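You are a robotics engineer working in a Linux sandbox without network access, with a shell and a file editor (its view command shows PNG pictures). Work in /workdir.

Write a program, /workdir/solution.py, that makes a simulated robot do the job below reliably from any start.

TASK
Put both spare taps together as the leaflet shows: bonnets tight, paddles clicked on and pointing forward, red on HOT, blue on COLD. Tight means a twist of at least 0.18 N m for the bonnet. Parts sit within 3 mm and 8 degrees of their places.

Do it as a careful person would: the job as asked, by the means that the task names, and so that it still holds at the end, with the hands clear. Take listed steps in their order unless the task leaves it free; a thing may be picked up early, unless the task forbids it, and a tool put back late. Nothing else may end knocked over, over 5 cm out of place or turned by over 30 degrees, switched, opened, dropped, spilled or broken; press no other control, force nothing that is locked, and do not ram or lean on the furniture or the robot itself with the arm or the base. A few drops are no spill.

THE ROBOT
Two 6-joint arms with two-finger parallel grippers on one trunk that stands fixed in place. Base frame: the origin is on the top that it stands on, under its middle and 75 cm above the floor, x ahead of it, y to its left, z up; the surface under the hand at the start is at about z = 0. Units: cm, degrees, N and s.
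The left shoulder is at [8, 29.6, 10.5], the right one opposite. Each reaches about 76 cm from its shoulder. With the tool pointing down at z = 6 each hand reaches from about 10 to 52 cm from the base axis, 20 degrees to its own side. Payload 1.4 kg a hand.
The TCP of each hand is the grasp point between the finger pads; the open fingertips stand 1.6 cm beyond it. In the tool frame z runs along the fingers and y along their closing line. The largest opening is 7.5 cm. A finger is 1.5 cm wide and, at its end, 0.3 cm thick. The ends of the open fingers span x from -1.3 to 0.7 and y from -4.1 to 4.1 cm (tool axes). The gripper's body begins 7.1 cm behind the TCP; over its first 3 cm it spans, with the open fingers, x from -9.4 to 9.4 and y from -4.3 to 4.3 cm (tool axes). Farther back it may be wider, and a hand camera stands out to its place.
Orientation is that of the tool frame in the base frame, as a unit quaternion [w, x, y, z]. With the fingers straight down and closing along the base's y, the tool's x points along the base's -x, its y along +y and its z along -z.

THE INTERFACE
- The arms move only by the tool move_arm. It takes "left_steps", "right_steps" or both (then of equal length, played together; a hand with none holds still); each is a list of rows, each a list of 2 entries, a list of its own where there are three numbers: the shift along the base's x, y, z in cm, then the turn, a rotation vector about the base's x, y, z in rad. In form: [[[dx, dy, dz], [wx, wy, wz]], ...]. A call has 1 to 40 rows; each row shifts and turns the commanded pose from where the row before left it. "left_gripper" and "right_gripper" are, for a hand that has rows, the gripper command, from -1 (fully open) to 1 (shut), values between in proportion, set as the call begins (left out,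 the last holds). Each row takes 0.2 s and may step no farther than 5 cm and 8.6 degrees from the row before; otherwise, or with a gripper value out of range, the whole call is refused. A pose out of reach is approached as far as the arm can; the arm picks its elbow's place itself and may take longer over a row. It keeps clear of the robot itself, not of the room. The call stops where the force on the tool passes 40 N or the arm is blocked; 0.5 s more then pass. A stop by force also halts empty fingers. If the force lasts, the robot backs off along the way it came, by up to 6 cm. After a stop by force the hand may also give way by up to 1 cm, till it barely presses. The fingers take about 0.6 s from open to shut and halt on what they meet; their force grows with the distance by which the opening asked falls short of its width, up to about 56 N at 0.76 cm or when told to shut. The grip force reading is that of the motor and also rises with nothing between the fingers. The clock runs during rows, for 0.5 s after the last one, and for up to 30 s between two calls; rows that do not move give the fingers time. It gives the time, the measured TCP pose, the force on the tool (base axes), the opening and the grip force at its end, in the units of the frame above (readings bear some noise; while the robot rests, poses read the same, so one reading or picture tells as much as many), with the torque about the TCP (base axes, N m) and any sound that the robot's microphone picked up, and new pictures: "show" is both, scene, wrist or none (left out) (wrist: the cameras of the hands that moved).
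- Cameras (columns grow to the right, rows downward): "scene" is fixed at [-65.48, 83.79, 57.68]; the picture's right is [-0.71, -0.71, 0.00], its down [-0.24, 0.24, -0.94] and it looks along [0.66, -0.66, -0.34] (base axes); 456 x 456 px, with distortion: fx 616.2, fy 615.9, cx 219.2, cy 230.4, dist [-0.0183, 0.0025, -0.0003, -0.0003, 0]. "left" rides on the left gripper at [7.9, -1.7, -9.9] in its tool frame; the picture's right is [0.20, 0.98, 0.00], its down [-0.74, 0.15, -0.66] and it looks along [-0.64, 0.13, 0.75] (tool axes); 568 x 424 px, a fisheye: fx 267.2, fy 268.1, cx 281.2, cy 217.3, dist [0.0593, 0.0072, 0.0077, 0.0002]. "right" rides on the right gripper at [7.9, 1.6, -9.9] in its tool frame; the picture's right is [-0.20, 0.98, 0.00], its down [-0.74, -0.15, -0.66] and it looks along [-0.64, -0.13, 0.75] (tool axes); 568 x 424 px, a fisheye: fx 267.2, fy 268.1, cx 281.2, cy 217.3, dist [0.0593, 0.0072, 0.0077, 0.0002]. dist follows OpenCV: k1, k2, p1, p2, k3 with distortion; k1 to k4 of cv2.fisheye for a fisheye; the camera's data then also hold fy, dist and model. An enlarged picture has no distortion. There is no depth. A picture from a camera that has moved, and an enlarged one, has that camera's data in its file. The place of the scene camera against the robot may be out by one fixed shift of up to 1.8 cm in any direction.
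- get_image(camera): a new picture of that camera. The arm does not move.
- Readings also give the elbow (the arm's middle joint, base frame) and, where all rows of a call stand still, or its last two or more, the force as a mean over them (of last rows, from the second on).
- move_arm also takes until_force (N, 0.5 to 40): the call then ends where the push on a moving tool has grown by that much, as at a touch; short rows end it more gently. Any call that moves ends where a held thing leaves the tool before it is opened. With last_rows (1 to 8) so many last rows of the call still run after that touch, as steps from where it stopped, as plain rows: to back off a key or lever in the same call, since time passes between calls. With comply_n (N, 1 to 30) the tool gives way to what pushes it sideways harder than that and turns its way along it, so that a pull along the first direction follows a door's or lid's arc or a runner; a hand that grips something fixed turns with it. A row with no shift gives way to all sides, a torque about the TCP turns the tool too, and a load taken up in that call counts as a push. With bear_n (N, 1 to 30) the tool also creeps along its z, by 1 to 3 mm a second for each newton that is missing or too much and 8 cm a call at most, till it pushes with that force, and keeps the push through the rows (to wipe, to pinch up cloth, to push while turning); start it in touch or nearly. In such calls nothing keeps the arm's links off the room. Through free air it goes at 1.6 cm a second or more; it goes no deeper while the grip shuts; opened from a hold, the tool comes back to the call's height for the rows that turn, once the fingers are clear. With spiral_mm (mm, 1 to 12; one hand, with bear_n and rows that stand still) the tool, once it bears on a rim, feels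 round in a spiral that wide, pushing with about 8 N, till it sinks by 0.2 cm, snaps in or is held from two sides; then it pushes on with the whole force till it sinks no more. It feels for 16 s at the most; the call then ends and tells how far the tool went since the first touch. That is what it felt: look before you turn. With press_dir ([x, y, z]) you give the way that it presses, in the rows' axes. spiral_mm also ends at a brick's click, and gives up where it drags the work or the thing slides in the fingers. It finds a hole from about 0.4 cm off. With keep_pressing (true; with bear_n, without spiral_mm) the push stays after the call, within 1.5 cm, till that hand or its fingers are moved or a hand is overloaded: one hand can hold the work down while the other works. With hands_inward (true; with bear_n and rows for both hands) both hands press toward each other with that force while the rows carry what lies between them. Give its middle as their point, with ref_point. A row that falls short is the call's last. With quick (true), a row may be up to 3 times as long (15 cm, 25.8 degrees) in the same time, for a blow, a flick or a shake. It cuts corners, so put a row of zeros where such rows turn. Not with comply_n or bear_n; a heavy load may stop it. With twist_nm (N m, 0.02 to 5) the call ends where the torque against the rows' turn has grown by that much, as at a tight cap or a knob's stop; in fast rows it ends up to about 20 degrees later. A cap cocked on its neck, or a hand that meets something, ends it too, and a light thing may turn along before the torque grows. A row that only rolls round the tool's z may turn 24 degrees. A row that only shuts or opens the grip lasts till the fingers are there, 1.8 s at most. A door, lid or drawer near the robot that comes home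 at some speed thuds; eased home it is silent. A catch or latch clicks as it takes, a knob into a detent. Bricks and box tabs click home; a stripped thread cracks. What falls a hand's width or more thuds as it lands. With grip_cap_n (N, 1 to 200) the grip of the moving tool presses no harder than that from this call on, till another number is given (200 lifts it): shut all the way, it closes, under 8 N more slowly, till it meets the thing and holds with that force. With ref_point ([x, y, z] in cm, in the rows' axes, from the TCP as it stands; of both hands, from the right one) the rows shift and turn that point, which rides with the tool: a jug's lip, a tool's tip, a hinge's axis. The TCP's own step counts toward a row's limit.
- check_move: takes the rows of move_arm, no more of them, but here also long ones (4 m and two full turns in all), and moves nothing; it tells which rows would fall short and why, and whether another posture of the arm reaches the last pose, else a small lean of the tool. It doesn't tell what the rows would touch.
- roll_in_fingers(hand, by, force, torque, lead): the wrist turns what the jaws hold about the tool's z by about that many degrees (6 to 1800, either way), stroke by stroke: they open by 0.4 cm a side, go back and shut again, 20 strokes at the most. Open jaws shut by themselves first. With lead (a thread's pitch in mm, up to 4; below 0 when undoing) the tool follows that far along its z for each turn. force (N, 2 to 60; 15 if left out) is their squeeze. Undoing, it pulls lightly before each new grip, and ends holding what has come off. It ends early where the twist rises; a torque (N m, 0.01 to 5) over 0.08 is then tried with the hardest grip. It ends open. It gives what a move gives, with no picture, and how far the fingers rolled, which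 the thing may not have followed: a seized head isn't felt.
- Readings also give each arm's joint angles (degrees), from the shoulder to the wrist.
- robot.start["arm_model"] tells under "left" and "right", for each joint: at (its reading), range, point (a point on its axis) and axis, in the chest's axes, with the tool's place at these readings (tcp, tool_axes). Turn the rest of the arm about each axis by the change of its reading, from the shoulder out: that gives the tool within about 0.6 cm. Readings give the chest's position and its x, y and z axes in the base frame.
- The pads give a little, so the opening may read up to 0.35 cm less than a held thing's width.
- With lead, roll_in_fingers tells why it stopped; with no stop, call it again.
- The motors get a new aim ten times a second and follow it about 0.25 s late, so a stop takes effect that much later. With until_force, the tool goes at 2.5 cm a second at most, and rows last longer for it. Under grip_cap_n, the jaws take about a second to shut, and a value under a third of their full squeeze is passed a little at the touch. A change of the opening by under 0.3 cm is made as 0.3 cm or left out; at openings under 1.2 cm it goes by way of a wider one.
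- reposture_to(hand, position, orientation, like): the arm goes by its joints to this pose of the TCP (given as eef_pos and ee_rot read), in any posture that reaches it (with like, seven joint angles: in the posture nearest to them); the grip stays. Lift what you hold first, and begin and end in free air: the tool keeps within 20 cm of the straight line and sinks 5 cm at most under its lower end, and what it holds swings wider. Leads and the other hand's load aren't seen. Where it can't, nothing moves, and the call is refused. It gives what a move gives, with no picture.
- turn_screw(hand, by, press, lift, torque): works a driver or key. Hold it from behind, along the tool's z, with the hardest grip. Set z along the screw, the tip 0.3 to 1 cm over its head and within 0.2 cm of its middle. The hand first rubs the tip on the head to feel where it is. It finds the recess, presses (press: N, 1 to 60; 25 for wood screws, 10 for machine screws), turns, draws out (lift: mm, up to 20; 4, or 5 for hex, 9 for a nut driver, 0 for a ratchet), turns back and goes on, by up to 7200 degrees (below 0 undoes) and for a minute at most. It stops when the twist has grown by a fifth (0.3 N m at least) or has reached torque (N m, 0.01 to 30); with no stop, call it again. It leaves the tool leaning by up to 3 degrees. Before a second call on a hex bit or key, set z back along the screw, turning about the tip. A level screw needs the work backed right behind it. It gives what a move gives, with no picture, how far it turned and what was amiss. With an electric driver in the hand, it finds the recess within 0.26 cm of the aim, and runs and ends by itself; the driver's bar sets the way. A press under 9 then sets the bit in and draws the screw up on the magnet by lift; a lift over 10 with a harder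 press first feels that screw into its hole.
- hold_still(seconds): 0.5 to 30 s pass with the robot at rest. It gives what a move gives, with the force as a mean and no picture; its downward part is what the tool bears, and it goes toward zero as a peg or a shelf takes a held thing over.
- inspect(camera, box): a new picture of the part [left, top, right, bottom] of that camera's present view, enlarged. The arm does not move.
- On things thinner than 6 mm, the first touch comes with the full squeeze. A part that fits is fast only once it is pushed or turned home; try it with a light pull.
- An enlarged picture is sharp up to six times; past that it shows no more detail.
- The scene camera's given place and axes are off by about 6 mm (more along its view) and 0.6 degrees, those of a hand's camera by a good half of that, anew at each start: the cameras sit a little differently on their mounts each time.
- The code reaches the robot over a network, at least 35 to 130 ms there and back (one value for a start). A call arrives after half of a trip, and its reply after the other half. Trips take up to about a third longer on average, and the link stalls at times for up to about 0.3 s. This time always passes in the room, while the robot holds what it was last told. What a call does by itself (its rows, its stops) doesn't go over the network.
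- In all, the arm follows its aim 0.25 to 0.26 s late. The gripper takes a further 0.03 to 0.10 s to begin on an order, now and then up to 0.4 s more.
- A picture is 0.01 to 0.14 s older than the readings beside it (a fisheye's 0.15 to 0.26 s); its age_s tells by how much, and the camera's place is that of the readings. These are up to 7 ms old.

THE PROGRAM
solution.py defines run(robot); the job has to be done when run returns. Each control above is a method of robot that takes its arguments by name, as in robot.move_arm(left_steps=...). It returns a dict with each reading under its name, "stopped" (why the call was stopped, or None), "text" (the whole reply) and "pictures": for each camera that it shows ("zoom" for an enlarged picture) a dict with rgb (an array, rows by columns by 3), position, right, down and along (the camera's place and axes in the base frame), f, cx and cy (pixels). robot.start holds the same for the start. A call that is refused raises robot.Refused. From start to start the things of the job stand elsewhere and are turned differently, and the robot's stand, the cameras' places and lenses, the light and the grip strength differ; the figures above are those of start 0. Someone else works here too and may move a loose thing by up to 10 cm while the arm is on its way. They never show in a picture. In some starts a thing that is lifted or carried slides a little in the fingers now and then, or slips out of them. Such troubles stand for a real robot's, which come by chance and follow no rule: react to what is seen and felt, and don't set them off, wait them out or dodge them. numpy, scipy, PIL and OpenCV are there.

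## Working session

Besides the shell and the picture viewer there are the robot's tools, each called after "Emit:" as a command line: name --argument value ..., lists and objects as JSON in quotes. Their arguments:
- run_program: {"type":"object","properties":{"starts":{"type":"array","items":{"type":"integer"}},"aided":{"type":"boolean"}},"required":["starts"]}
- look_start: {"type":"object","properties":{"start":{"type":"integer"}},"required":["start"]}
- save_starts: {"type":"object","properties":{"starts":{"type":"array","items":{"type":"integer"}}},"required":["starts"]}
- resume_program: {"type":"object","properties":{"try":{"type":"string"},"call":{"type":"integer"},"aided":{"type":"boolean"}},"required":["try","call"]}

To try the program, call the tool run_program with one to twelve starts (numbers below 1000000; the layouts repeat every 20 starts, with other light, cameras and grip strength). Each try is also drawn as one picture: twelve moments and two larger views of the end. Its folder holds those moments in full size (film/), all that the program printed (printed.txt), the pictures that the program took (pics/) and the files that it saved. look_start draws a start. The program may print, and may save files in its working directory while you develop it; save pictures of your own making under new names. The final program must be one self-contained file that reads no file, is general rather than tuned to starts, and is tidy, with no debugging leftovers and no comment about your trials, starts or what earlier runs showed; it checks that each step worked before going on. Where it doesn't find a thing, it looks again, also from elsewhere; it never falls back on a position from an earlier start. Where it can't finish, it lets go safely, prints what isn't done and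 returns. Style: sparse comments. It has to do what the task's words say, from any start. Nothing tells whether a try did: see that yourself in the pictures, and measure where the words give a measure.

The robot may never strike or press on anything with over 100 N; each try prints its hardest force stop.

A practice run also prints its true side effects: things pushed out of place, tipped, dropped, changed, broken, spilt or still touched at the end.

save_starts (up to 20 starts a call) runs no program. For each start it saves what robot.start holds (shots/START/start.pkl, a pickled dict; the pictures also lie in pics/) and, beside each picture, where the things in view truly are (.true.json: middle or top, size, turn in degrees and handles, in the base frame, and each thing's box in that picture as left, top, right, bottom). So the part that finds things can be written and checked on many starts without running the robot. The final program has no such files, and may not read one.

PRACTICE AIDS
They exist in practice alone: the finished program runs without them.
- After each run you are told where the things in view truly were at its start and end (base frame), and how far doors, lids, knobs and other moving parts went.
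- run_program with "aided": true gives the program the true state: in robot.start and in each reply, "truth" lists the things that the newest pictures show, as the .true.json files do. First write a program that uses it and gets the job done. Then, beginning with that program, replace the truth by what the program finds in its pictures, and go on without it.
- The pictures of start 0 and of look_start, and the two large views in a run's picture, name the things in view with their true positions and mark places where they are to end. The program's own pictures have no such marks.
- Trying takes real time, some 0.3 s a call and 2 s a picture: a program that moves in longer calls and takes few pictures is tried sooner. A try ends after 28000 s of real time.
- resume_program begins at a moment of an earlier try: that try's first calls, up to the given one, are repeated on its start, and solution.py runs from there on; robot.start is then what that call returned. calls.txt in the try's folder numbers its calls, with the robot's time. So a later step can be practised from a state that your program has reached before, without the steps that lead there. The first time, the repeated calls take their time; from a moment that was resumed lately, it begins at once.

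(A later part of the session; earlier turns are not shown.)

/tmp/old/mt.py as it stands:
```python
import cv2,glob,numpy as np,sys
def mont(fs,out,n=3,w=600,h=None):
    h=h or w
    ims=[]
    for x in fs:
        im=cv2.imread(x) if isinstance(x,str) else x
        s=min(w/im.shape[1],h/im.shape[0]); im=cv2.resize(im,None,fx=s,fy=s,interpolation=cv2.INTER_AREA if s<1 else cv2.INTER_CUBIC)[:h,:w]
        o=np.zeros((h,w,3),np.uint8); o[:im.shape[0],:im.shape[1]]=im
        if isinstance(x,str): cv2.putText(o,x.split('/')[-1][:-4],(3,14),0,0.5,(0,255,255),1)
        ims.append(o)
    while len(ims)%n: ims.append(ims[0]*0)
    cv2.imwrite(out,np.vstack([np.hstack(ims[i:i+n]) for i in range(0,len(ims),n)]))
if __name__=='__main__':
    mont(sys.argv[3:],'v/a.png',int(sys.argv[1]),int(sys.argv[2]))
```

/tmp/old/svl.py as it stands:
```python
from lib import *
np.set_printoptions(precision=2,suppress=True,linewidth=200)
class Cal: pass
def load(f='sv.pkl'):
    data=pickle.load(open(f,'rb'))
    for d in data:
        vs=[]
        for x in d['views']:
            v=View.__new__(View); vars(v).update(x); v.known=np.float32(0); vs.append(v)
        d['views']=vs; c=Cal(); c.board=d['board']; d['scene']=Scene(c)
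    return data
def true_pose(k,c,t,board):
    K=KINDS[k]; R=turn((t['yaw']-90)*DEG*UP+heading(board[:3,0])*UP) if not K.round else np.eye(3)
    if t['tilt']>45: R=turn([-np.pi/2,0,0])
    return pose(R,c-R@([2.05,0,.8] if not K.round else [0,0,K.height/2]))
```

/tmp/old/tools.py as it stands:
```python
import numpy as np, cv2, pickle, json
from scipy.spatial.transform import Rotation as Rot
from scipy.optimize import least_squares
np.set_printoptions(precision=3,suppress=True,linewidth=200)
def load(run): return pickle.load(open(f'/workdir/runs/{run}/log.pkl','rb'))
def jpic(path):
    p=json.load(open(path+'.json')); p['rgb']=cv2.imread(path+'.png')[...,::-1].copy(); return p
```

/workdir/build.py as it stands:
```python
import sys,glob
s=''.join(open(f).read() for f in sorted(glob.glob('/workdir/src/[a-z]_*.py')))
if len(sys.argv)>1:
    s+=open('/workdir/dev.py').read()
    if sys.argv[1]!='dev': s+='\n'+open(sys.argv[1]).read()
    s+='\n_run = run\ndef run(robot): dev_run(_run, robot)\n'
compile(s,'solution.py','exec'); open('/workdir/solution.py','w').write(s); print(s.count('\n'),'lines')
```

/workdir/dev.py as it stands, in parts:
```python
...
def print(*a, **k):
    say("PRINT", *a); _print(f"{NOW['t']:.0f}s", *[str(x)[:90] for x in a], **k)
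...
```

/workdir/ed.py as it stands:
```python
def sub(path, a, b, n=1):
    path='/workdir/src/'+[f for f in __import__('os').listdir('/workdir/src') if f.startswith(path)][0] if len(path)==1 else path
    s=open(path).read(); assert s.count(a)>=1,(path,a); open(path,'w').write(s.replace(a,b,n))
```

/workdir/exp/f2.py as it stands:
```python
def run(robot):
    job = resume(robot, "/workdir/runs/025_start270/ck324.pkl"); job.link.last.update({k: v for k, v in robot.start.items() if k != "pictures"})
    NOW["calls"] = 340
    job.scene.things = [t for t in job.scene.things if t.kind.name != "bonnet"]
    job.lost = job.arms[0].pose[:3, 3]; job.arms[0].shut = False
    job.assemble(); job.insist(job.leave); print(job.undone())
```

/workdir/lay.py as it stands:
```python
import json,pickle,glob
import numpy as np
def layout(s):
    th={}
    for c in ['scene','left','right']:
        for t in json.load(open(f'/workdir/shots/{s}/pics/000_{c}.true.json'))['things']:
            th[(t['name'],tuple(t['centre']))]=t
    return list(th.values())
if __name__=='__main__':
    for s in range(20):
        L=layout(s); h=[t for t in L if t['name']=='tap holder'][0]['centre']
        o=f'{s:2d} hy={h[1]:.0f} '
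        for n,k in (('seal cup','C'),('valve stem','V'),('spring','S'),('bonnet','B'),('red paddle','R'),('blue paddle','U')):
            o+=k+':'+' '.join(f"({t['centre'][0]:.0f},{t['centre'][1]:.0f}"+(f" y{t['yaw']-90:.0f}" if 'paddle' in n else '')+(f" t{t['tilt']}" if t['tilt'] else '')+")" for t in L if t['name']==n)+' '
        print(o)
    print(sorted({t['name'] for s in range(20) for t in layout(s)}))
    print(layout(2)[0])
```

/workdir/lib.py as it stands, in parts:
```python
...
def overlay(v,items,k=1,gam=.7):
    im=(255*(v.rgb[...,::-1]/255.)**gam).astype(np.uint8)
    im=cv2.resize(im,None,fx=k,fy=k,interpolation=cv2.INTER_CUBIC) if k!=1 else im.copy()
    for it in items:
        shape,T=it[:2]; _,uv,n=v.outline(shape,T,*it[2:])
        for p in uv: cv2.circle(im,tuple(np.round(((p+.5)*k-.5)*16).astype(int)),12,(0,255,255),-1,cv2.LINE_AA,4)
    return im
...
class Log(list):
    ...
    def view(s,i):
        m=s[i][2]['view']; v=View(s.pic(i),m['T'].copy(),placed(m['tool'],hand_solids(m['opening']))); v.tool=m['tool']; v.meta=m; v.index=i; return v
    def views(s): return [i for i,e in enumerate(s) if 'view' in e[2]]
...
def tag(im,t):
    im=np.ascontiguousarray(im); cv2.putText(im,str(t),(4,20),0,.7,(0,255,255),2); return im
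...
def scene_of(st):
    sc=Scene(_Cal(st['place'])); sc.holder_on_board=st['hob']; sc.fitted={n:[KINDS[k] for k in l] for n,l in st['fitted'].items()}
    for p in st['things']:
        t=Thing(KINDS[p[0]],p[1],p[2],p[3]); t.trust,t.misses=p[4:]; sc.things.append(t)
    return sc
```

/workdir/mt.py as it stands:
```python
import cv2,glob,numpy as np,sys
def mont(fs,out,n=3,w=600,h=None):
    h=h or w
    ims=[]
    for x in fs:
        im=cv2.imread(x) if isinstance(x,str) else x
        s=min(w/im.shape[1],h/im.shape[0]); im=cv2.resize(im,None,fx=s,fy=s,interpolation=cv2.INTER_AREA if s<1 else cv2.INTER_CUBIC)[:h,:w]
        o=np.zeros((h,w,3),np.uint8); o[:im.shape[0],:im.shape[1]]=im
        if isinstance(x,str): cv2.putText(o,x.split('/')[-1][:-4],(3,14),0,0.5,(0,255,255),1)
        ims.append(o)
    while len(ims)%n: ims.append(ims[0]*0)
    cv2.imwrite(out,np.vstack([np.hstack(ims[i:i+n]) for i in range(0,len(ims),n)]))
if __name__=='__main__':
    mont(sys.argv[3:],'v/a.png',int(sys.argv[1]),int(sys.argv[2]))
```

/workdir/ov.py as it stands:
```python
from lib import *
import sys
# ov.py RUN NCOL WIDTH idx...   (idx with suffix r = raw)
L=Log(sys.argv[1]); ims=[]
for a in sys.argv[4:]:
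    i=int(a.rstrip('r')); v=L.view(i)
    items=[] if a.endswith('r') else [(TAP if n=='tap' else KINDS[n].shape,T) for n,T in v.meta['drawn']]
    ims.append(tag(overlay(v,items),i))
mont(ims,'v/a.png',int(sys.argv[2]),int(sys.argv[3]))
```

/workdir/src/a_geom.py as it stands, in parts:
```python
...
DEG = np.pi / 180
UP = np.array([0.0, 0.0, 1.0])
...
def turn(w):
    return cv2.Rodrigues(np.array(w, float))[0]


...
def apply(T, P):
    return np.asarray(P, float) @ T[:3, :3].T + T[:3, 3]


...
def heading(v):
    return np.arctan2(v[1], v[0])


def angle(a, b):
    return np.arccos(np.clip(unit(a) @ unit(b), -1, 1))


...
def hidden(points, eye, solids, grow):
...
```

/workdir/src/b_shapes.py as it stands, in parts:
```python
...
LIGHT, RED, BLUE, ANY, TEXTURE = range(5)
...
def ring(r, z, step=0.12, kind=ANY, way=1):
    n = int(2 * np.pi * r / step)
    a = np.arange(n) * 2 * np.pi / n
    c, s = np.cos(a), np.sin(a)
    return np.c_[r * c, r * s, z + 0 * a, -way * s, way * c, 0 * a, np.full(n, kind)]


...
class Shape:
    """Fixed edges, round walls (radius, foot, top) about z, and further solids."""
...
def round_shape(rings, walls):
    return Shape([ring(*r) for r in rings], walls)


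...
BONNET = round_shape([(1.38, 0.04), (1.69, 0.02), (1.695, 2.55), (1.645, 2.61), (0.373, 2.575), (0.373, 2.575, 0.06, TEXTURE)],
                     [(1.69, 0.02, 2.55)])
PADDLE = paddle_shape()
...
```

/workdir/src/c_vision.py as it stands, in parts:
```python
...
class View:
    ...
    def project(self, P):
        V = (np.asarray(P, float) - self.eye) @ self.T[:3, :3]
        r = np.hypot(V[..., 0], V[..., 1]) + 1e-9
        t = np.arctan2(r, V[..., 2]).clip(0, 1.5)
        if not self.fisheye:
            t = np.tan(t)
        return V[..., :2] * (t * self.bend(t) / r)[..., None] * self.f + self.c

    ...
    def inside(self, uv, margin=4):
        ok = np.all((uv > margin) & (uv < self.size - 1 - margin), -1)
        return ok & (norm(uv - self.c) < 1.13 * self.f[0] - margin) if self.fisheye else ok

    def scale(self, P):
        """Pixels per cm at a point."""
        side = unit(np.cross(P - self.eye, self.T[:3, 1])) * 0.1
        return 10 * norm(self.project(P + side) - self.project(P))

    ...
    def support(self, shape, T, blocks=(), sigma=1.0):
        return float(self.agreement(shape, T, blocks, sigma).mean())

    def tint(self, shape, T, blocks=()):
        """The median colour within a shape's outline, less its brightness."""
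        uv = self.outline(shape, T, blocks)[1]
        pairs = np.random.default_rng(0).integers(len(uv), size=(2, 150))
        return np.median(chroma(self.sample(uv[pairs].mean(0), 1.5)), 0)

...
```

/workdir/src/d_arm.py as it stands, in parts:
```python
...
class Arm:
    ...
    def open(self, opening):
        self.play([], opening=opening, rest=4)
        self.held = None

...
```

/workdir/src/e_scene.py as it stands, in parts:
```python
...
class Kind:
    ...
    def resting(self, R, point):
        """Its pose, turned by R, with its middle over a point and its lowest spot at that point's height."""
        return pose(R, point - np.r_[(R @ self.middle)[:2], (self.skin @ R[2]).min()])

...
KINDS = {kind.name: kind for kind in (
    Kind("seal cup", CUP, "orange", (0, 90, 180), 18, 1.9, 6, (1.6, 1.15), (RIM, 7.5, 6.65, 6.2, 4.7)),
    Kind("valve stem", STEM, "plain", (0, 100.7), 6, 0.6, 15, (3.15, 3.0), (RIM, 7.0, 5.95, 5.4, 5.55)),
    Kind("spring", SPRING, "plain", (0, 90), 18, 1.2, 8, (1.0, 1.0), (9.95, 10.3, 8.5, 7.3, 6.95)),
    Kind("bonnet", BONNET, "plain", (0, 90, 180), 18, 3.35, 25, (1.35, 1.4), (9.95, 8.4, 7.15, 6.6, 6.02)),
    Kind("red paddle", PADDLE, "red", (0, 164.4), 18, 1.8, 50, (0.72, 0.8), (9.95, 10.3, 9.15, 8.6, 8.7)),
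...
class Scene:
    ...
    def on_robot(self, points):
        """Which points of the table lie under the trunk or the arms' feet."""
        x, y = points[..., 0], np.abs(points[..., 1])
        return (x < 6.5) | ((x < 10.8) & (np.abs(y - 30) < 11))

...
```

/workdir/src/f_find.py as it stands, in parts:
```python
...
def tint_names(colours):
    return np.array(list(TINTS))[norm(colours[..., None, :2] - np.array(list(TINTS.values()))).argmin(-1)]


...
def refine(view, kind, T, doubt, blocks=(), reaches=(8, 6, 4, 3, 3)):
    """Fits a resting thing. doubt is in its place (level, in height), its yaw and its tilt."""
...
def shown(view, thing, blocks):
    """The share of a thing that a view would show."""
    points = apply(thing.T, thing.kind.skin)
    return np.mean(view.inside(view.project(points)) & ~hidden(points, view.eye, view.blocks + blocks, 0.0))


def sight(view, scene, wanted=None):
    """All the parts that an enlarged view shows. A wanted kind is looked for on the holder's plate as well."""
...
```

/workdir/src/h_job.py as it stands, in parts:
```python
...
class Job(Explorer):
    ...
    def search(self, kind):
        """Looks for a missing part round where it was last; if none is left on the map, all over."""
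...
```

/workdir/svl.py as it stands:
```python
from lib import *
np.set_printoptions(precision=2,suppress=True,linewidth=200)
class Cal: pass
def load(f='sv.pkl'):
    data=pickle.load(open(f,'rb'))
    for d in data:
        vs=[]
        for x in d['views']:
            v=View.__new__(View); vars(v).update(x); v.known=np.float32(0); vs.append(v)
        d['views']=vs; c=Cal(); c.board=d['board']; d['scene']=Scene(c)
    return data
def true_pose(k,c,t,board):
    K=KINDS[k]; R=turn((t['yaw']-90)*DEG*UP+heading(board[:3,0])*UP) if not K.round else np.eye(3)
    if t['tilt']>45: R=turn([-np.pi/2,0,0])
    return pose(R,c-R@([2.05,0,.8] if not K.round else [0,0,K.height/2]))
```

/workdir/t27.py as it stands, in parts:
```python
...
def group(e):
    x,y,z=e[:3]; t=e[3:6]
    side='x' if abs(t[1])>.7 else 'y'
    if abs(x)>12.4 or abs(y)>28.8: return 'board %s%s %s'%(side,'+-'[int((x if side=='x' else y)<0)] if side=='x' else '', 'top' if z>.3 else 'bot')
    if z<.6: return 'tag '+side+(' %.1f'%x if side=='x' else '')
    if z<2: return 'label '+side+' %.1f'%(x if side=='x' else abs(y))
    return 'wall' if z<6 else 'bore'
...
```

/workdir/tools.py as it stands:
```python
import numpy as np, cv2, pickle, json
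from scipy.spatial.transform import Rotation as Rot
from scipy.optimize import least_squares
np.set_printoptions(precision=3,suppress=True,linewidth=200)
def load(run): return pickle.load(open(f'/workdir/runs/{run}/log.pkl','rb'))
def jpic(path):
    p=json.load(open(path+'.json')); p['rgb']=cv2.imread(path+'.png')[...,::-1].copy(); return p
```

```bash
cd /workdir && cat > t69.py <<'E'
from lib import *
import sys
np.set_printoptions(precision=2,suppress=True,linewidth=200)
L=Log(sys.argv[1]); c=np.array(eval(sys.argv[2])); ims=[]
for i in L.views():
    if L[i][0]!='inspect': continue
    m=L[i][2]['view']; v=L.view(i)
    if v.inside(v.project(c),-40) and v.scale(c)<40 and len(ims)<12:
        sc=scene_of(m['state']); f=sight(v,sc)
        print(i,v.project(c).round(),round(v.scale(c)),hidden(c[None],v.eye,v.blocks,0)[0],[(t.kind.name,round(t.score,2)) for t in f]); ims.append(tag(overlay(L.view(i),[(t.kind.shape,t.T) for t in f]),i))
mont(ims,'v/a.png',4,360)
E
rm -f v/a.png; timeout 300 python3 t69.py 025_start265 "(20.3,38.1,0.8)"; python3 lay.py | sed -n 6p | cut -c1-600
```

```text
50 [424. 453.] 13 True [('seal cup', np.float64(0.74)), ('seal cup', np.float64(0.77))]
451 [287.  56.] 37 False []
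490 [461. 486.] 25 False [('blue paddle', np.float64(0.73))]
 5 hy=2 C:(25,17) (21,17) V:(23,27) (28,-17) S:(35,26) (16,-19) B:(30,20) (30,-13) R:(19,-13 y-64) U:(20,38 y63) 
```

View /workdir/v/a.png

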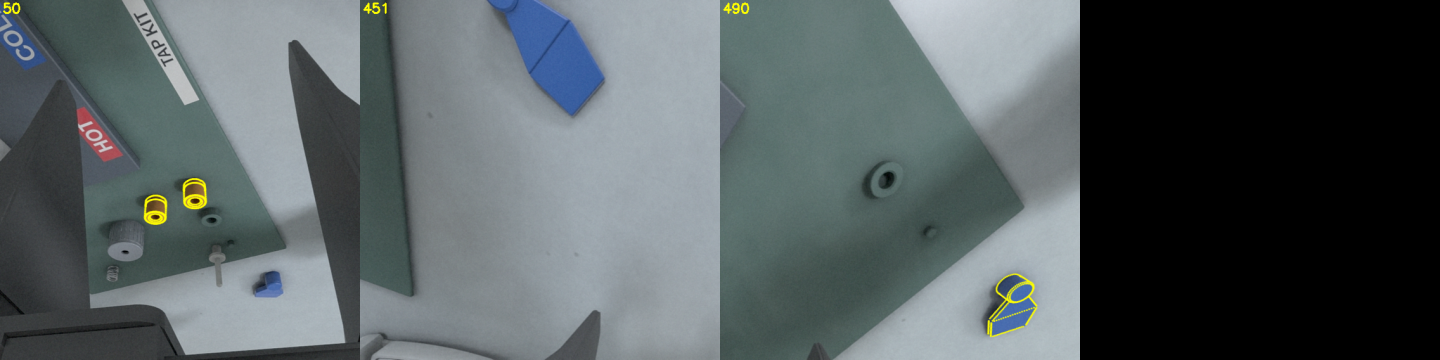

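```bash
cd /workdir && cat > t67.py <<'E'
import lib
from lib import *
import sys
np.set_printoptions(precision=2,suppress=True,linewidth=200)
K=KINDS['blue paddle']; L=Log('025_start265')
_j=judged; _s=slid; _seeds=seeds
def judged(view,kind,T,blocks):
    r=_j(view,kind,T,blocks)
    if kind is K: print('      j',round(angle(T[:3,2],UP),1),r.middle,round(heading(T[:3,0])/DEG),round(r.score,2),round(r.evidence),tint_names(view.tint(kind.shape,T,blocks)),shown(view,r,[]))
    return r
def slid(view,shape,T,middle,*a):
    r=_s(view,shape,T,middle,*a)
    if shape is PADDLE and r[1]>.3: print('      s',round(angle(T[:3,2],UP)),round(heading(T[:3,0])/DEG),apply(T,middle),apply(r[0],middle),round(r[1],2))
    return r
def seeds(*a):
    r=_seeds(*a); print(r.round().tolist()); return r
lib.judged=judged; lib.slid=slid; lib.seeds=seeds
for a in (451,):
    v=L.view(a); sc=scene_of(v.meta['state'])
    print(a,[(t.kind.name,t.score) for t in sight(v,sc,K)])
E
timeout 200 python3 t67.py 2>&1 | head -40
```

```text
[[310.0, 38.0], [283.0, 114.0], [332.0, 161.0], [72.0, 464.0]]
      s 0 0 [19.58 38.7   0.83] [19.83 39.25  0.83] 0.4
      s 0 15 [19.58 38.7   0.83] [20.05 38.72  0.83] 0.33
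      s 0 30 [19.58 38.7   0.83] [20.02 39.29  0.83] 0.33
      s 0 45 [19.58 38.7   0.83] [20.07 38.79  0.83] 0.5
      s 0 60 [19.58 38.7   0.83] [20.28 38.07  0.83] 0.87
      s 0 75 [19.58 38.7   0.83] [20.59 38.06  0.83] 0.63
      s 0 90 [19.58 38.7   0.83] [21.26 38.29  0.83] 0.31
      s 0 -105 [19.58 38.7   0.83] [20.08 38.67  0.83] 0.31
      s 0 -60 [19.58 38.7   0.83] [20.7  40.24  0.83] 0.33
      s 0 -45 [19.58 38.7   0.83] [20.49 40.12  0.83] 0.34
      s 0 -30 [19.58 38.7   0.83] [19.94 40.06  0.83] 0.35
      s 0 -15 [19.58 38.7   0.83] [19.69 39.54  0.83] 0.48
      s 0 60 [20.28 38.07  0.83] [20.35 38.15  0.83] 0.88
      j 0.1 [20.38 38.08  0.84] 64 0.89 59 blue 0.532608695652174
      s 0 75 [20.59 38.06  0.83] [20.63 38.19  0.83] 0.52
      j 0.0 [20.53 38.08  0.85] 69 0.64 30 blue 0.6032608695652174
      s 0 45 [20.07 38.79  0.83] [20.21 38.82  0.83] 0.49
      j 0.0 [20.26 38.78  0.81] 44 0.36 -5 blue 0.5163043478260869
      s 3 180 [19.58 38.7   0.41] [20.47 37.03  0.41] 0.36
      s 3 -120 [19.58 38.7   0.41] [20.92 38.17  0.41] 0.31
      s 3 -105 [19.58 38.7   0.41] [19.98 38.39  0.41] 0.34
      s 3 -60 [19.58 38.7   0.41] [20.61 40.18  0.41] 0.31
      s 3 -45 [19.58 38.7   0.41] [20.28 40.17  0.41] 0.35
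      s 3 -30 [19.58 38.7   0.41] [19.9  40.08  0.41] 0.42
      s 3 -15 [19.58 38.7   0.41] [19.71 39.63  0.41] 0.49
      s 3 0 [19.58 38.7   0.41] [19.89 39.28  0.41] 0.49
      s 3 15 [19.58 38.7   0.41] [20.08 38.6   0.41] 0.39
      s 3 30 [19.58 38.7   0.41] [20.17 39.34  0.41] 0.4
      s 3 45 [19.58 38.7   0.41] [20.06 38.73  0.41] 0.56
      s 3 60 [19.58 38.7   0.41] [20.29 37.87  0.41] 0.78
      s 3 75 [19.58 38.7   0.41] [20.7  37.87  0.41] 0.57
      s 3 90 [19.58 38.7   0.41] [21.31 38.36  0.41] 0.35
      s 3 105 [19.58 38.7   0.41] [21.37 38.57  0.41] 0.36
      s 3 120 [19.58 38.7   0.41] [21.29 38.29  0.41] 0.38
      s 3 135 [19.58 38.7   0.41] [21.58 38.27  0.41] 0.32
      s 3 150 [19.58 38.7   0.41] [22.57 38.37  0.41] 0.32
      s 3 60 [20.29 37.87  0.41] [20.34 37.88  0.41] 0.82
      j 2.9 [20.38 37.89  0.47] 63 0.86 44 blue 0.5
      s 3 75 [20.7  37.87  0.41] [20.67 37.93  0.41] 0.46
```

```bash
cd /workdir && python3 - <<'E'
from ed import sub
sub('f','''    return [thing for thing in found if shown(view, thing, blocks) > 0.6 and not scene.on_robot(thing.middle)]''',
'''    return [t for t in found if (shown(view, t, blocks) > 0.6 or t.evidence > 45) and not scene.on_robot(t.middle)]''')
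E
python3 build.py exp/f2.py
```

```text
2238 lines
```

Emit:
resume_program --try "025_start270" --call 340 --aided true

```text
start 270: the program ran to its end; ended at 1177 s after 225 calls; force stops 0; side effects: none; picture: runs/026_start270/film.png
truly, at the start (base frame, cm): seal cup middle [19.5, 10.2, 1.5], turned 79.0 degrees; valve stem middle [24.6, 25.1, 2.7], turned -115.0 degrees; spring middle [34.8, 27.7, 1.2], turned -115.0 degrees; seal cup middle [21.0, 1.2, 1.5], turned -91.0 degrees; valve stem middle [21.8, -20.7, 2.7], turned 14.0 degrees; spring middle [17.4, -13.1, 1.2], turned -152.0 degrees; bonnet middle [28.9, 15.9, 1.8], turned 73.0 degrees; red paddle middle [30.0, -23.9, 1.3], turned -18.0 degrees; bonnet middle [30.0, -13.0, 1.8], turned -90.0 degrees; blue paddle middle [28.4, 33.6, 1.0], turned -147.0 degrees; leaflet middle [53.5, -20.9, 13.3], turned -92.0 degrees; blue cold water paddle middle [45.0, 34.8, 20.0], turned to -0.0 degrees (shut 0.0, open 20.0); tap holder middle [28.5, 2.0, 3.8], turned -90.0 degrees; drip tray grille middle [48.2, 40.2, 2.8], turned -92.0 degrees; tap kit board middle [28.5, 2.0, 0.7], turned -90.0 degrees; red hot water paddle middle [45.4, 45.1, 20.0], turned to -0.0 degrees (shut 0.0, open 20.0)
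truly, at the end (base frame, cm): valve stem middle [28.3, -3.0, 7.7], turned 32.0 degrees; bonnet middle [28.4, 7.0, 7.3], turned -44.0 degrees; red paddle middle [26.3, 7.0, 9.5], turned -90.0 degrees; bonnet middle [28.3, -3.0, 7.3], turned 131.0 degrees; blue paddle middle [26.2, -2.9, 9.5], turned -90.0 degrees; blue cold water paddle middle [45.0, 34.8, 20.0], turned to -0.0 degrees (shut 0.0, open 20.0); red hot water paddle middle [45.4, 45.1, 20.0], turned to -0.0 degrees (shut 0.0, open 20.0); drip tray grille middle [48.2, 40.2, 2.8], turned -92.0 degrees; dispenser plug middle [37.0, -62.5, 18.0], turned 180.0 degrees; drip tray middle [48.2, 40.2, 1.9], turned -92.0 degrees; leaflet middle [53.5, -20.9, 13.3], turned -92.0 degrees; water dispenser middle [59.0, 39.7, 19.3], turned -92.0 degrees; tap holder middle [28.5, 2.0, 3.8], turned -91.0 degrees; tap kit board middle [28.5, 2.0, 0.7], turned -90.0 degrees; bottle seat middle [61.3, 39.6, 35.3], turned -92.0 degrees; grey and yellow cloth middle [57.3, 12.3, 1.1], its own corners [[49.1, 19.0, 0.3], [44.2, 19.5, 0.3], [55.0, 22.8, 0.3], [48.2, 15.5, 0.8]], 32% lying open
truly, parts that move: blue cold water paddle turns from 0 (shut) to 20 (open) degrees: -0 at the start, -0 to -0 on the way, -0 at the end; red hot water paddle turns from 0 (shut) to 20 (open) degrees: -0 at the start, -0 to -0 on the way, -0 at the end
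822s stopped in row 27 (right hand): the held thing left the tool; trying again
1177s []
1177s real 1427 cpu 340 calls 565
```

```bash
cd /workdir && grep -v "board \|  tap \|sight" runs/026_start270/trace.txt | cut -c1-170 | head -80
```

```text
[0 c340 0s] ==== insist <lambda> []
[0 c340 0s] ==== insist survey [8]
[0 c340 0s] ==== insist fit ['bonnet']
[0 c340 0s]  search bonnet
[16 c356 553s]   map blue paddle [28.71 32.9   0.83] lean 5 yaw 123 sc 0.80 trust 218
[16 c356 553s]   map spring [ 21.87 -21.21   1.21] lean 0 yaw 0 sc 0.51 trust 13
[16 c356 553s]   map red paddle [ 29.67 -24.6    1.33] lean 2 yaw -109 sc 0.84 trust 455
[16 c356 553s]   map bonnet [ 34.63 -10.68   1.79] lean 180 yaw 180 sc 0.87 trust 73
[16 c356 553s]  choose right cost 13.3 G [ 34.67 -11.25   2.76] yaw 94 pitch 46  bonnet [ 34.63 -10.68   1.79] lean 180 yaw 180 sc 0.87
[19 c359 590s]   relocate 19 bonnet [ 34.68 -10.6    1.66] lean 180 yaw -180 sc 0.74 [ 0.52  0.8  -1.24]
[20 c360 590s]   relocate 20 bonnet [ 34.71 -10.61   1.7 ] lean 180 yaw -180 sc 0.83 [ 0.36 -0.11  0.39]
[20 c360 590s]  choose right cost 13.2 G [ 34.75 -11.18   2.67] yaw 94 pitch 46  bonnet [ 34.71 -10.61   1.7 ] lean 180 yaw -180 sc 0.74
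[22 c362 625s]   relocate 22 bonnet [ 34.64 -10.72   1.8 ] lean 180 yaw -180 sc 0.75 [-0.7  -1.11  1.  ]
[23 c363 627s]   lower left -0.06 z 2.72 F [0.0, 0.8, -0.4]
[24 c364 630s]   close 3.24 21.40 F [-0.6, -0.4, -0.8]
[25 c365 630s]   held 25 True 0.83 open 3.24 mid [0.22 0.01 0.95] moved [ 0.09  0.07 -0.82] [-0.17  2.46  0.24]
[26 c366 632s]  put_down right cost 9.4 G [ 18.94 -12.     3.09] yaw -30 pitch -31 
[31 c371 672s]   held 31 True 0.87 open 3.24 mid [0.12 0.01 1.15] moved [-1.06 -0.    2.08] [-0.15  0.32  0.23]
[32 c372 676s]   lower left 0.05 z 3.23 F [0.1, 0.1, 0.6]
[34 c374 679s]  choose right cost 5.6 G [ 17.76 -11.32   3.18] yaw 150 pitch -31  bonnet [ 18.35 -11.66   2.19] lean 90 yaw 150 sc 1.00
[38 c378 695s]   relocate 38 bonnet [ 18.61 -12.     2.26] lean 90 yaw 150 sc 0.82 [ 2.61 -3.41  0.61]
[39 c379 695s]   relocate 39 bonnet [ 18.64 -12.05   2.45] lean 90 yaw -30 sc 0.70 [ 0.13 -0.45  2.05]
[39 c379 695s]  choose right cost 5.5 G [ 19.22 -12.39   3.44] yaw -30 pitch -31  bonnet [ 18.64 -12.05   2.45] lean 90 yaw -30 sc 0.82
[44 c384 713s]   relocate 44 bonnet [ 18.74 -11.9    2.23] lean 90 yaw -30 sc 0.68 [ 1.04  1.5  -2.21]
[45 c385 715s]   lower left 0.05 z 3.27 F [-0.1, -0.4, -0.3]
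[46 c386 718s]   close 3.24 20.70 F [0.8, 0.2, 0.2]
[47 c387 718s]   held 47 True 0.78 open 3.24 mid [0.09 0.   1.34] moved [0.48 0.04 1.38] [ 0.31 -0.25 -0.52]
[48 c388 719s]  put_down right cost 3.2 G [ 27.5  -16.23   3.01] yaw 30 pitch 49 
[52 c392 727s]   held 52 True 0.74 open 3.24 mid [-0.08  0.01  1.39] moved [-1.72  0.1   0.47] [-0.03 -9.55 -0.19]
[53 c393 734s]   stop/heard: stopped in row 4 (right hand): the force on the tool changed by as muc None
[53 c393 734s]   lower left 0.43 z 3.36 F [0.2, -0.4, 1.3]
[55 c395 738s]  choose right cost 1.2 G [ 28.17 -15.83   2.99] yaw 33 pitch 15  bonnet [ 28.32 -15.74   1.81] lean 0 yaw 30 sc 1.00
[58 c398 740s]   relocate 58 bonnet [ 28.12 -15.95   1.83] lean 0 yaw 30 sc 0.68 [-2.01 -2.1   0.18]
[59 c399 740s]   relocate 59 bonnet [ 28.09 -15.96   1.79] lean 180 yaw 180 sc 0.84 [-0.22 -0.09  0.26]
[59 c399 740s]  choose right cost 11.7 G [ 28.29 -16.27   2.83] yaw -58 pitch -31  bonnet [ 28.09 -15.96   1.79] lean 180 yaw 180 sc 0.82
[63 c403 780s]   relocate 63 bonnet [ 28.13 -15.85   1.81] lean 180 yaw -180 sc 0.78 [0.33 1.04 0.14]
[64 c404 781s]   lower left 0.13 z 2.98 F [0.4, -0.4, 0.6]
[65 c405 784s]   close 3.24 21.80 F [0.8, 0.1, 1.5]
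[66 c406 784s]   held 66 True 0.81 open 3.24 mid [-0.29 -0.01  1.2 ] moved [-1.61 -0.06  0.35] [0.28 0.31 0.23]
[67 c407 786s]  put_down right cost 9.4 G [ 23.38 -13.16   2.95] yaw -30 pitch 49 
[68 c408 822s]   stop/heard: stopped in row 27 (right hand): the held thing left the tool; the comm None
[68 c408 822s] PRINT stopped in row 27 (right hand): the held thing left the tool; trying again
[68 c408 822s]  recover
[71 c411 827s]  search bonnet
[86 c426 854s]   map blue paddle [28.71 32.9   0.83] lean 5 yaw 123 sc 0.80 trust 218
[86 c426 854s]   map spring [ 21.87 -21.21   1.21] lean 0 yaw 0 sc 0.51 trust 13
[86 c426 854s]   map red paddle [ 29.67 -24.6    1.33] lean 2 yaw -109 sc 0.84 trust 599
[86 c426 854s]   map bonnet [ 23.76 -13.52   2.23] lean 90 yaw -31 sc 0.86 trust 61
[86 c426 854s]  choose right cost 6.6 G [ 24.34 -13.87   3.21] yaw -31 pitch -31  bonnet [ 23.76 -13.52   2.23] lean 90 yaw -31 sc 0.86
[89 c429 874s]   relocate 89 bonnet [ 23.74 -13.52   2.5 ] lean 90 yaw -32 sc 0.95 [-0.21  0.    2.76]
[90 c430 874s]   relocate 90 bonnet [ 23.74 -13.51   2.38] lean 90 yaw -32 sc 0.84 [ 0.05  0.04 -1.24]
[90 c430 874s]  choose right cost 6.3 G [ 24.32 -13.87   3.37] yaw -32 pitch -31  bonnet [ 23.74 -13.51   2.38] lean 90 yaw -32 sc 0.95
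[92 c432 884s]   relocate 92 bonnet [ 23.74 -13.52   2.28] lean 90 yaw -32 sc 0.74 [ 0.01 -0.03 -1.02]
[93 c433 886s]   lower left 0.03 z 3.29 F [-0.7, -0.6, 0.7]
[94 c434 888s]   close 3.24 21.80 F [-0.1, -0.1, 0.7]
[95 c435 888s]   held 95 True 0.90 open 3.24 mid [ 0.04 -0.02  1.23] moved [ 0.04 -0.2   0.56] [-0.06  0.98  0.09]
[96 c436 890s]  put_down right cost 3.8 G [ 27.53 -16.17   2.93] yaw 30 pitch 49 
[100 c440 899s]   held 100 True 0.89 open 3.24 mid [ 0.03 -0.01  1.25] moved [-0.09  0.09  0.2 ] [-0.02 -0.03  0.17]
[101 c441 905s]   stop/heard: stopped in row 3 (right hand): the force on the tool changed by as muc None
[101 c441 905s]   lower left 0.15 z 2.94 F [-0.6, -0.6, 0.2]
[103 c443 908s]  choose right cost 1.6 G [ 28.32 -15.74   3.  ] yaw 18 pitch -0  bonnet [ 28.32 -15.74   1.82] lean 0 yaw 30 sc 1.00
[106 c446 912s]   relocate 106 bonnet [ 28.22 -15.61   1.83] lean 0 yaw 30 sc 0.89 [-0.94  1.26  0.1 ]
[107 c447 912s]   relocate 107 bonnet [ 28.23 -15.61   1.81] lean 0 yaw -0 sc 0.85 [ 0.07  0.04 -0.2 ]
[107 c447 912s]  choose right cost 1.8 G [ 28.23 -15.61   2.99] yaw 18 pitch -0  bonnet [ 28.23 -15.61   1.81] lean 0 yaw -0 sc 0.89
[109 c449 915s]   relocate 109 bonnet [ 28.15 -15.46   1.77] lean 0 yaw -0 sc 0.79 [-0.81  1.49 -0.32]
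[110 c450 917s]   lower left -0.03 z 2.93 F [0.7, 0.5, 0.9]
[111 c451 920s]   close 3.33 22.40 F [-1.0, -0.6, 2.2]
[112 c452 920s]   held 112 True 0.81 open 3.33 mid [-0.09  0.    1.11] moved [-0.65  0.    0.3 ] [ 0.08 -0.76 -0.01]
[113 c453 922s]  insert right cost 1.9 G [28.14 -3.69  9.03] yaw -41 pitch -1 COLD
[116 c456 927s]   held 116 True 0.74 open 3.33 mid [-0.07  0.    1.09] moved [ 0.14  0.01 -0.18] [-0.03  0.01 -0.  ]
[118 c458 929s]   held 118 True 0.75 open 3.33 mid [-0.07  0.    1.09] moved [ 0.06  0.02 -0.02] [-0.04  0.12 -0.01]
[120 c460 931s]   held 120 True 0.75 open 3.33 mid [-0.05  0.01  1.07] moved [ 0.14  0.06 -0.19] [-0.05  0.11 -0.02]
[122 c462 932s]   held 122 True 0.76 open 3.33 mid [-0.06  0.01  1.08] moved [-0.11 -0.03  0.1 ] [ 0.03 -0.13  0.01]
[123 c463 934s]   stop/heard: stopped in row 2 (right hand): the force on the tool changed by as muc None
[123 c463 934s]   lower left 0.20 z 9.21 F [-1.2, -0.9, -0.8]
[124 c464 934s]   held 124 True 0.75 open 3.33 mid [-0.08 -0.    1.11] moved [-0.14 -0.1   0.24] [-0.09 -0.45  0.03]
[127 c467 938s]   on_tap 127 (array([-0.09,  0.07,  6.93]), 0.79, 'lean', 1, 'yaw', 0.0)
[127 c467 938s] ==== insist screw ['COLD']
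[131 c471 948s]   bonnet 131 COLD moved [-0.22 -0.1  -0.35] height 6.82
[132 c472 950s]   lower left 0.09 z 9.48 F [-0.2, 0.2, 0.7]
```

```bash
cd /workdir && cat > t67.py <<'E'
import lib
from lib import *
import sys
np.set_printoptions(precision=2,suppress=True,linewidth=200)
K=KINDS['bonnet']; L=Log('026_start270')
_j=judged; _s=slid; _seeds=seeds
def judged(view,kind,T,blocks):
    r=_j(view,kind,T,blocks)
    if kind is K and r.score>.5: print('      j',round(angle(T[:3,2],UP),1),r.middle,round(heading(T[:3,2])/DEG),round(r.score,2),round(r.evidence),tint_names(view.tint(kind.shape,T,blocks)),shown(view,r,[]))
    return r
lib.judged=judged
for a in (38,44,86,89):
    v=L.view(a); sc=scene_of(v.meta['state'])
    print(a,[(t.kind.name,t.score) for t in sight(v,sc,K)])
E
timeout 200 python3 t67.py 2>&1 | head -40; rm -f v/a.png; python3 ov.py 026_start270 3 480 38r 38 39 44r 44 89
```

```text
      j 1.6 [ 18.62 -12.01   2.25] -30 0.82 39 plain 1.0
      j 1.6 [ 18.61 -12.     2.25] 150 0.82 37 plain 1.0
38 [('bonnet', np.float64(0.8187474992215868))]
      j 1.6 [ 18.75 -11.88   2.24] -30 0.76 32 plain 1.0
      j 1.6 [ 18.67 -11.9    2.23] 150 0.72 30 plain 1.0
44 [('bonnet', np.float64(0.7569429884974668))]
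      j 1.6 [ 23.76 -13.52   2.23] -31 0.86 61 plain 1.0
      j 1.6 [ 23.72 -13.5    2.23] 149 0.78 58 plain 1.0
      j 1.6 [30.12 -7.64  3.29] -90 0.78 26 plain 0.37719298245614036
      j 1.6 [30.13 -7.61  3.28] 90 0.79 22 plain 0.31871345029239767
      j 1.6 [30.18 -7.73  3.3 ] 82 0.81 26 plain 0.3391812865497076
86 [('red paddle', np.float64(0.742403692120117)), ('bonnet', np.float64(0.8571792613959637))]
      j 1.6 [ 23.71 -13.49   2.39] 148 0.92 48 plain 1.0
      j 1.6 [ 23.74 -13.52   2.4 ] -32 0.94 49 plain 1.0
      j 1.6 [ 24.31 -13.36   2.11] 58 0.54 13 plain 1.0
      j 1.6 [25.22 -7.87  3.27] -91 0.67 23 plain 0.5292397660818714
      j 1.6 [25.15 -7.86  3.29] 89 0.77 26 plain 0.5175438596491229
      j 1.6 [24.72 -7.2   3.28] 179 0.85 19 plain 0.4678362573099415
89 [('bonnet', np.float64(0.9396800194418342))]
```

View /workdir/v/a.png

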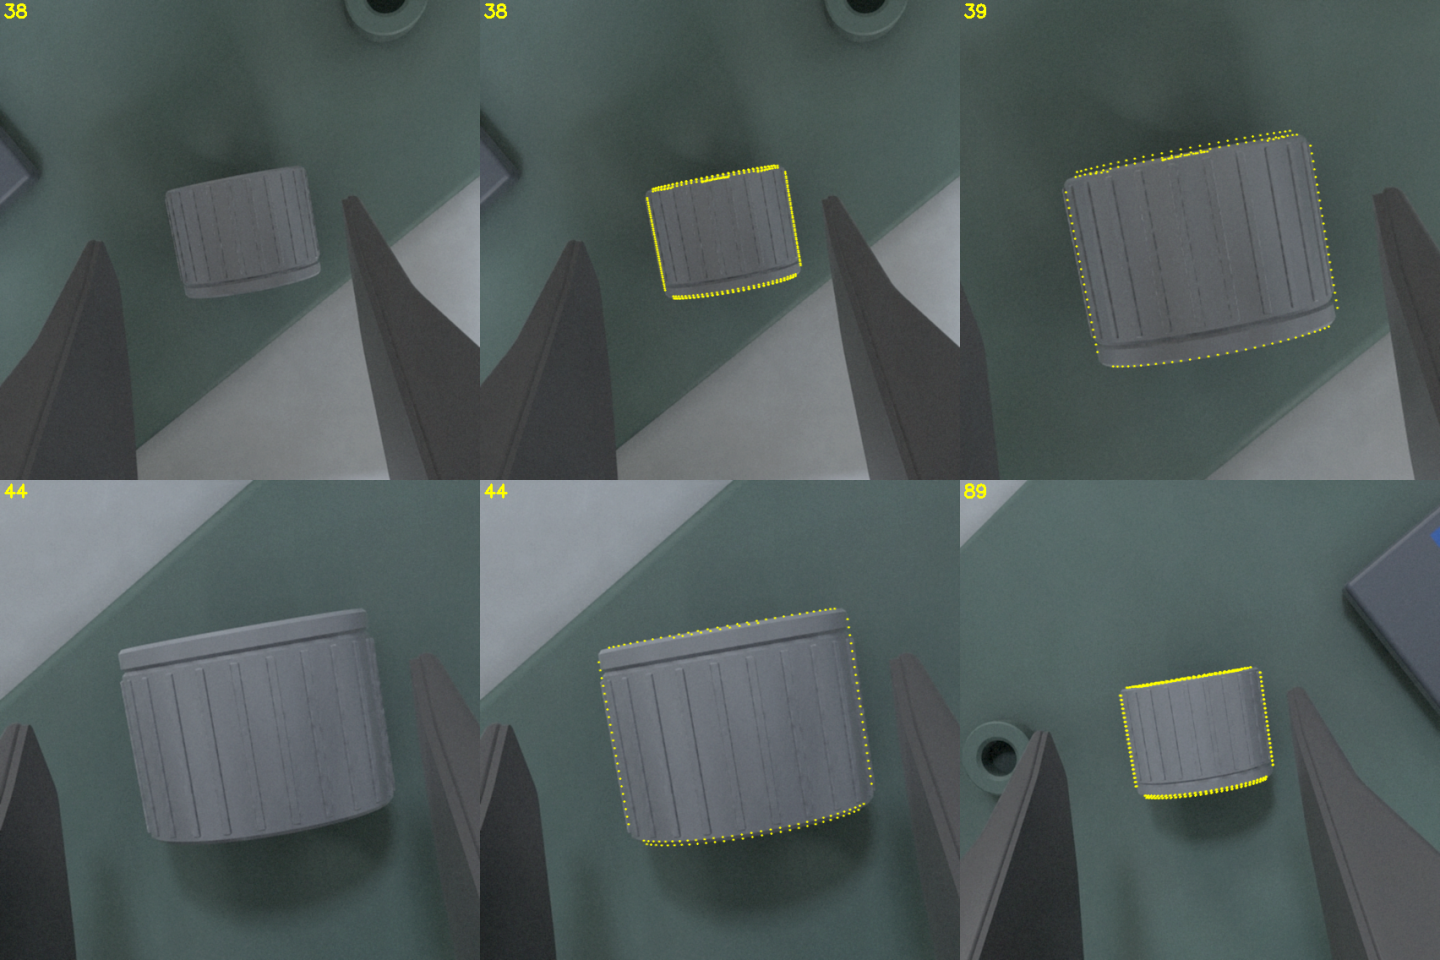

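```bash
cd /workdir && cat > t66.py <<'E'
from svl import *
import sys
K=KINDS['bonnet']
V=[]
for run,idx in (('025_start270',(330,332,257,258,260)),('026_start270',(89,90,92,95,100,106,107,109,112))):
  L=Log(run)
  for a in idx:
    v=L.view(a); T0=[T for n,T in v.meta['drawn'] if n=='bonnet']
    if T0: V.append((v,T0[0]))
for z in np.arange(2.1,2.5,.04):
    print(round(z,2),np.array([v.support(Shape([ring(1.69,z,.06,TEXTURE)],solids=BONNET.solids),T) for v,T in V]))
L=Log('026_start270')
base=[(1.38, 0.04), (1.69, 0.02), (1.695, 2.55), (1.645, 2.61), (0.373, 2.575), (0.373, 2.575, 0.06, TEXTURE)]; W=[(1.69, 0.02, 2.55)]
for step in (.12,.06):
  K.shape=round_shape(base+[(1.69,2.3,step,TEXTURE)],W)
  for a,c,yaw in ((38,(18.6,-12,.5),150),(39,(18.6,-12,.5),150),(44,(18.7,-11.9,.5),150),(86,(23.75,-13.5,.5),-31),(89,(23.75,-13.5,.5),-31),(92,(23.75,-13.5,.5),-31)):
    v=L.view(a); r=[]
    for y in (yaw,yaw+180):
        T=K.resting(turn(y*DEG*UP)@turn([0,np.pi/2,0]),np.array(c))
        T=slid(v,K.shape,T,K.middle,0.6)[0]; T=refine(v,K,T,(0.5,0.12,0.15,0.002),[],(6,4,3)); r.append(judged(v,K,T,[]))
    print(step,a,[(round(t.score,2),round(t.evidence)) for t in r])
E
timeout 500 python3 t66.py
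```

```text
2.1 [ 0.23  0.16  0.45  0.31  0.21 -0.24 -0.21 -0.17 -0.23 -0.13  0.47  0.36  0.28  0.15]
2.14 [ 0.32  0.19  0.52  0.43  0.33 -0.11 -0.21 -0.14 -0.21 -0.11  0.56  0.49  0.41  0.32]
2.18 [ 0.48  0.31  0.57  0.55  0.45  0.28 -0.02  0.01 -0.05 -0.09  0.62  0.62  0.56  0.53]
2.22 [0.64 0.5  0.61 0.61 0.55 0.7  0.59 0.54 0.41 0.1  0.68 0.7  0.64 0.68]
2.26 [0.67 0.52 0.65 0.63 0.56 0.8  0.84 0.83 0.7  0.44 0.72 0.73 0.66 0.71]
2.3 [0.66 0.42 0.68 0.64 0.56 0.78 0.77 0.76 0.72 0.38 0.75 0.75 0.67 0.68]
2.34 [0.7  0.45 0.7  0.65 0.55 0.65 0.44 0.51 0.53 0.15 0.78 0.75 0.68 0.7 ]
2.38 [0.63 0.35 0.72 0.61 0.51 0.33 0.2  0.29 0.41 0.04 0.8  0.72 0.61 0.63]
2.42 [ 0.52  0.23  0.74  0.54  0.41  0.16  0.02 -0.    0.04  0.01  0.82  0.66  0.52  0.5 ]
2.46 [ 0.58  0.3   0.77  0.56  0.43  0.39  0.01 -0.    0.   -0.    0.82  0.65  0.52  0.54]
0.12 38 [(np.float64(0.78), 42), (np.float64(0.68), 33)]
0.12 39 [(np.float64(0.69), 33), (np.float64(0.59), 23)]
0.12 44 [(np.float64(0.74), 41), (np.float64(0.6), 22)]
0.12 86 [(np.float64(0.83), 67), (np.float64(0.68), 50)]
0.12 89 [(np.float64(0.92), 58), (np.float64(0.78), 45)]
0.12 92 [(np.float64(0.79), 42), (np.float64(0.6), 23)]
0.06 38 [(np.float64(0.76), 40), (np.float64(0.56), 19)]
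0.06 39 [(np.float64(0.54), 16), (np.float64(0.41), 2)]
0.06 44 [(np.float64(0.76), 43), (np.float64(0.58), 22)]
0.06 86 [(np.float64(0.8), 64), (np.float64(0.6), 37)]
0.06 89 [(np.float64(0.9), 58), (np.float64(0.68), 33)]
0.06 92 [(np.float64(0.79), 42), (np.float64(0.52), 14)]
```

```bash
cd /workdir && python3 - <<'E'
from ed import sub
sub('b','''(0.373, 2.575), (0.373, 2.575, 0.06, TEXTURE)],
                     [(1.69, 0.02, 2.55)])''','''(0.373, 2.575),
                      (0.373, 2.575, 0.06, TEXTURE), (1.69, 2.28, 0.1, TEXTURE)], [(1.69, 0.02, 2.55)])''')
E
grep -n "BONNET =" -A1 src/b_shapes.py; cat > t70.py <<'E'
import glob,re
n=0
for d in sorted(glob.glob('runs/0[12]*')):
    try: T=open(d+'/trace.txt').read().split('\n')
    except Exception: continue
    n+=1; kind=None; 
    for i,l in enumerate(T):
        m=re.search(r"insist fit \['(.*)'\]",l)
        if m: kind=m.group(1)
        if 'PRINT' in l and ('left the tool' in l or 'does not sit' in l):
            nxt=next((x for x in T[i:] if ' choose ' in x),'')
            print(d[5:],l.split(']')[0][1:],kind,'|',l.split('PRINT')[1][:40],'|',nxt.split(kind or 'zz')[-1][:60])
print(n)
E
python3 t70.py
```

```text
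164:BONNET = round_shape([(1.38, 0.04), (1.69, 0.02), (1.695, 2.55), (1.645, 2.61), (0.373, 2.575),
165-                      (0.373, 2.575, 0.06, TEXTURE), (1.69, 2.28, 0.1, TEXTURE)], [(1.69, 0.02, 2.55)])
017_start103 58 c58 78s seal cup', ['HOT', 'COLD |  the seal cup does not sit in the finger | [67 c67 91s]  choose right cost 1.3 G [19.53  0.32  3.25] ya
017_start103 107 c107 137s seal cup', ['HOT |  stopped in row 10 (right hand): the hel | [325 c325 460s]  choose right cost 1.9 G [24.74 -0.06  4.4 ]
017_start117 88 c88 108s seal cup', ['HOT |  the seal cup does not sit in the finger | [97 c97 121s]  choose right cost 1.4 G [18.41 -0.13  3.25] y
017_start117 400 c400 427s bonnet', ['HOT', 'COLD |  stopped in row 10 (right hand): the hel | [403 c403 432s]  choose right cost 2.3 G [29.85  6.83  3.05]
019_start201 620 c620 1007s red paddle |  stopped in row 5 (left hand): the held  |  [17.71  8.18  1.24] lean 1 yaw 80 sc 0.80
019_start206 271 c271 342s spring |  stopped in row 15 (left hand): the held |  [23.56  5.93  1.21] lean 0 yaw -0 sc 0.48
019_start212 506 c506 859s blue paddle |  stopped in row 18 (left hand): the held |  [21.87  3.87  1.26] lean 7 yaw 178 sc 0.85
020_start223 82 c82 111s seal cup |  stopped in row 9 (right hand): the held |  [21.46  2.84  1.41] lean 90 yaw 86 sc 0.70
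020_start228 267 c267 371s spring |  stopped in row 8 (right hand): the held |  [23.89 20.21  1.13] lean 0 yaw 0 sc 0.63
020_start228 481 c481 816s bonnet |  stopped in row 9 (left hand): the held  |  [31.94  9.68  1.89] lean 0 yaw -0 sc 0.91
020_start229 152 c152 186s valve stem |  stopped in row 14 (left hand): the held | 
020_start230 193 c193 250s spring |  stopped in row 11 (right hand): the hel |  [35.22 26.9   1.21] lean 0 yaw 0 sc 0.56
023_start235 68 c68 101s seal cup |  stopped in row 13 (right hand): the hel |  [ 19.21 -20.64   1.53] lean 0 yaw 0 sc 0.92
024_start235 206 c206 251s valve stem |  stopped in row 5 (right hand): the held |  [24.67  1.44  2.75] lean 0 yaw -0 sc 0.82
024_start239 169 c169 217s spring |  stopped in row 20 (right hand): the hel |  [19.24 15.21  1.2 ] lean 0 yaw 0 sc 0.68
024_start240 118 c118 174s seal cup |  stopped in row 9 (right hand): the held |  [ 29.37 -10.72   1.46] lean 90 yaw -83 sc 0.67
024_start240 756 c756 1484s blue paddle |  stopped in row 35 (left hand): the held |  [18.53 -8.33  1.21] lean 3 yaw -97 sc 0.86
024_start241 62 c62 94s seal cup |  stopped in row 5 (left hand): the held  |  [ 16.88 -15.51   1.52] lean 0 yaw 0 sc 0.87
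024_start254 155 c155 187s valve stem |  stopped in row 14 (right hand): the hel |  [31.36 -5.24  2.76] lean 0 yaw -0 sc 0.77
024_start258 77 c77 112s seal cup |  stopped in row 4 (left hand): the held  |  [20.7  17.17  1.54] lean 0 yaw -0 sc 0.90
024_start258 208 c208 270s seal cup |  stopped in row 12 (left hand): the held |  [36.96 11.41  1.45] lean 90 yaw -156 sc 0.62
025_start270 338 c338 522s bonnet |  stopped in row 7 (right hand): the held |  [ 34.63 -10.69   1.86] lean 0 yaw -0 sc 0.78
025_start270 547 c547 875s bonnet |  stopped in row 3 (right hand): the held |  [ 32.12 -15.74   1.86] lean 0 yaw -0 sc 0.85
026_start270 68 c408 822s bonnet |  stopped in row 27 (right hand): the hel |  [ 23.76 -13.52   2.23] lean 90 yaw -31 sc 0.86
48
```

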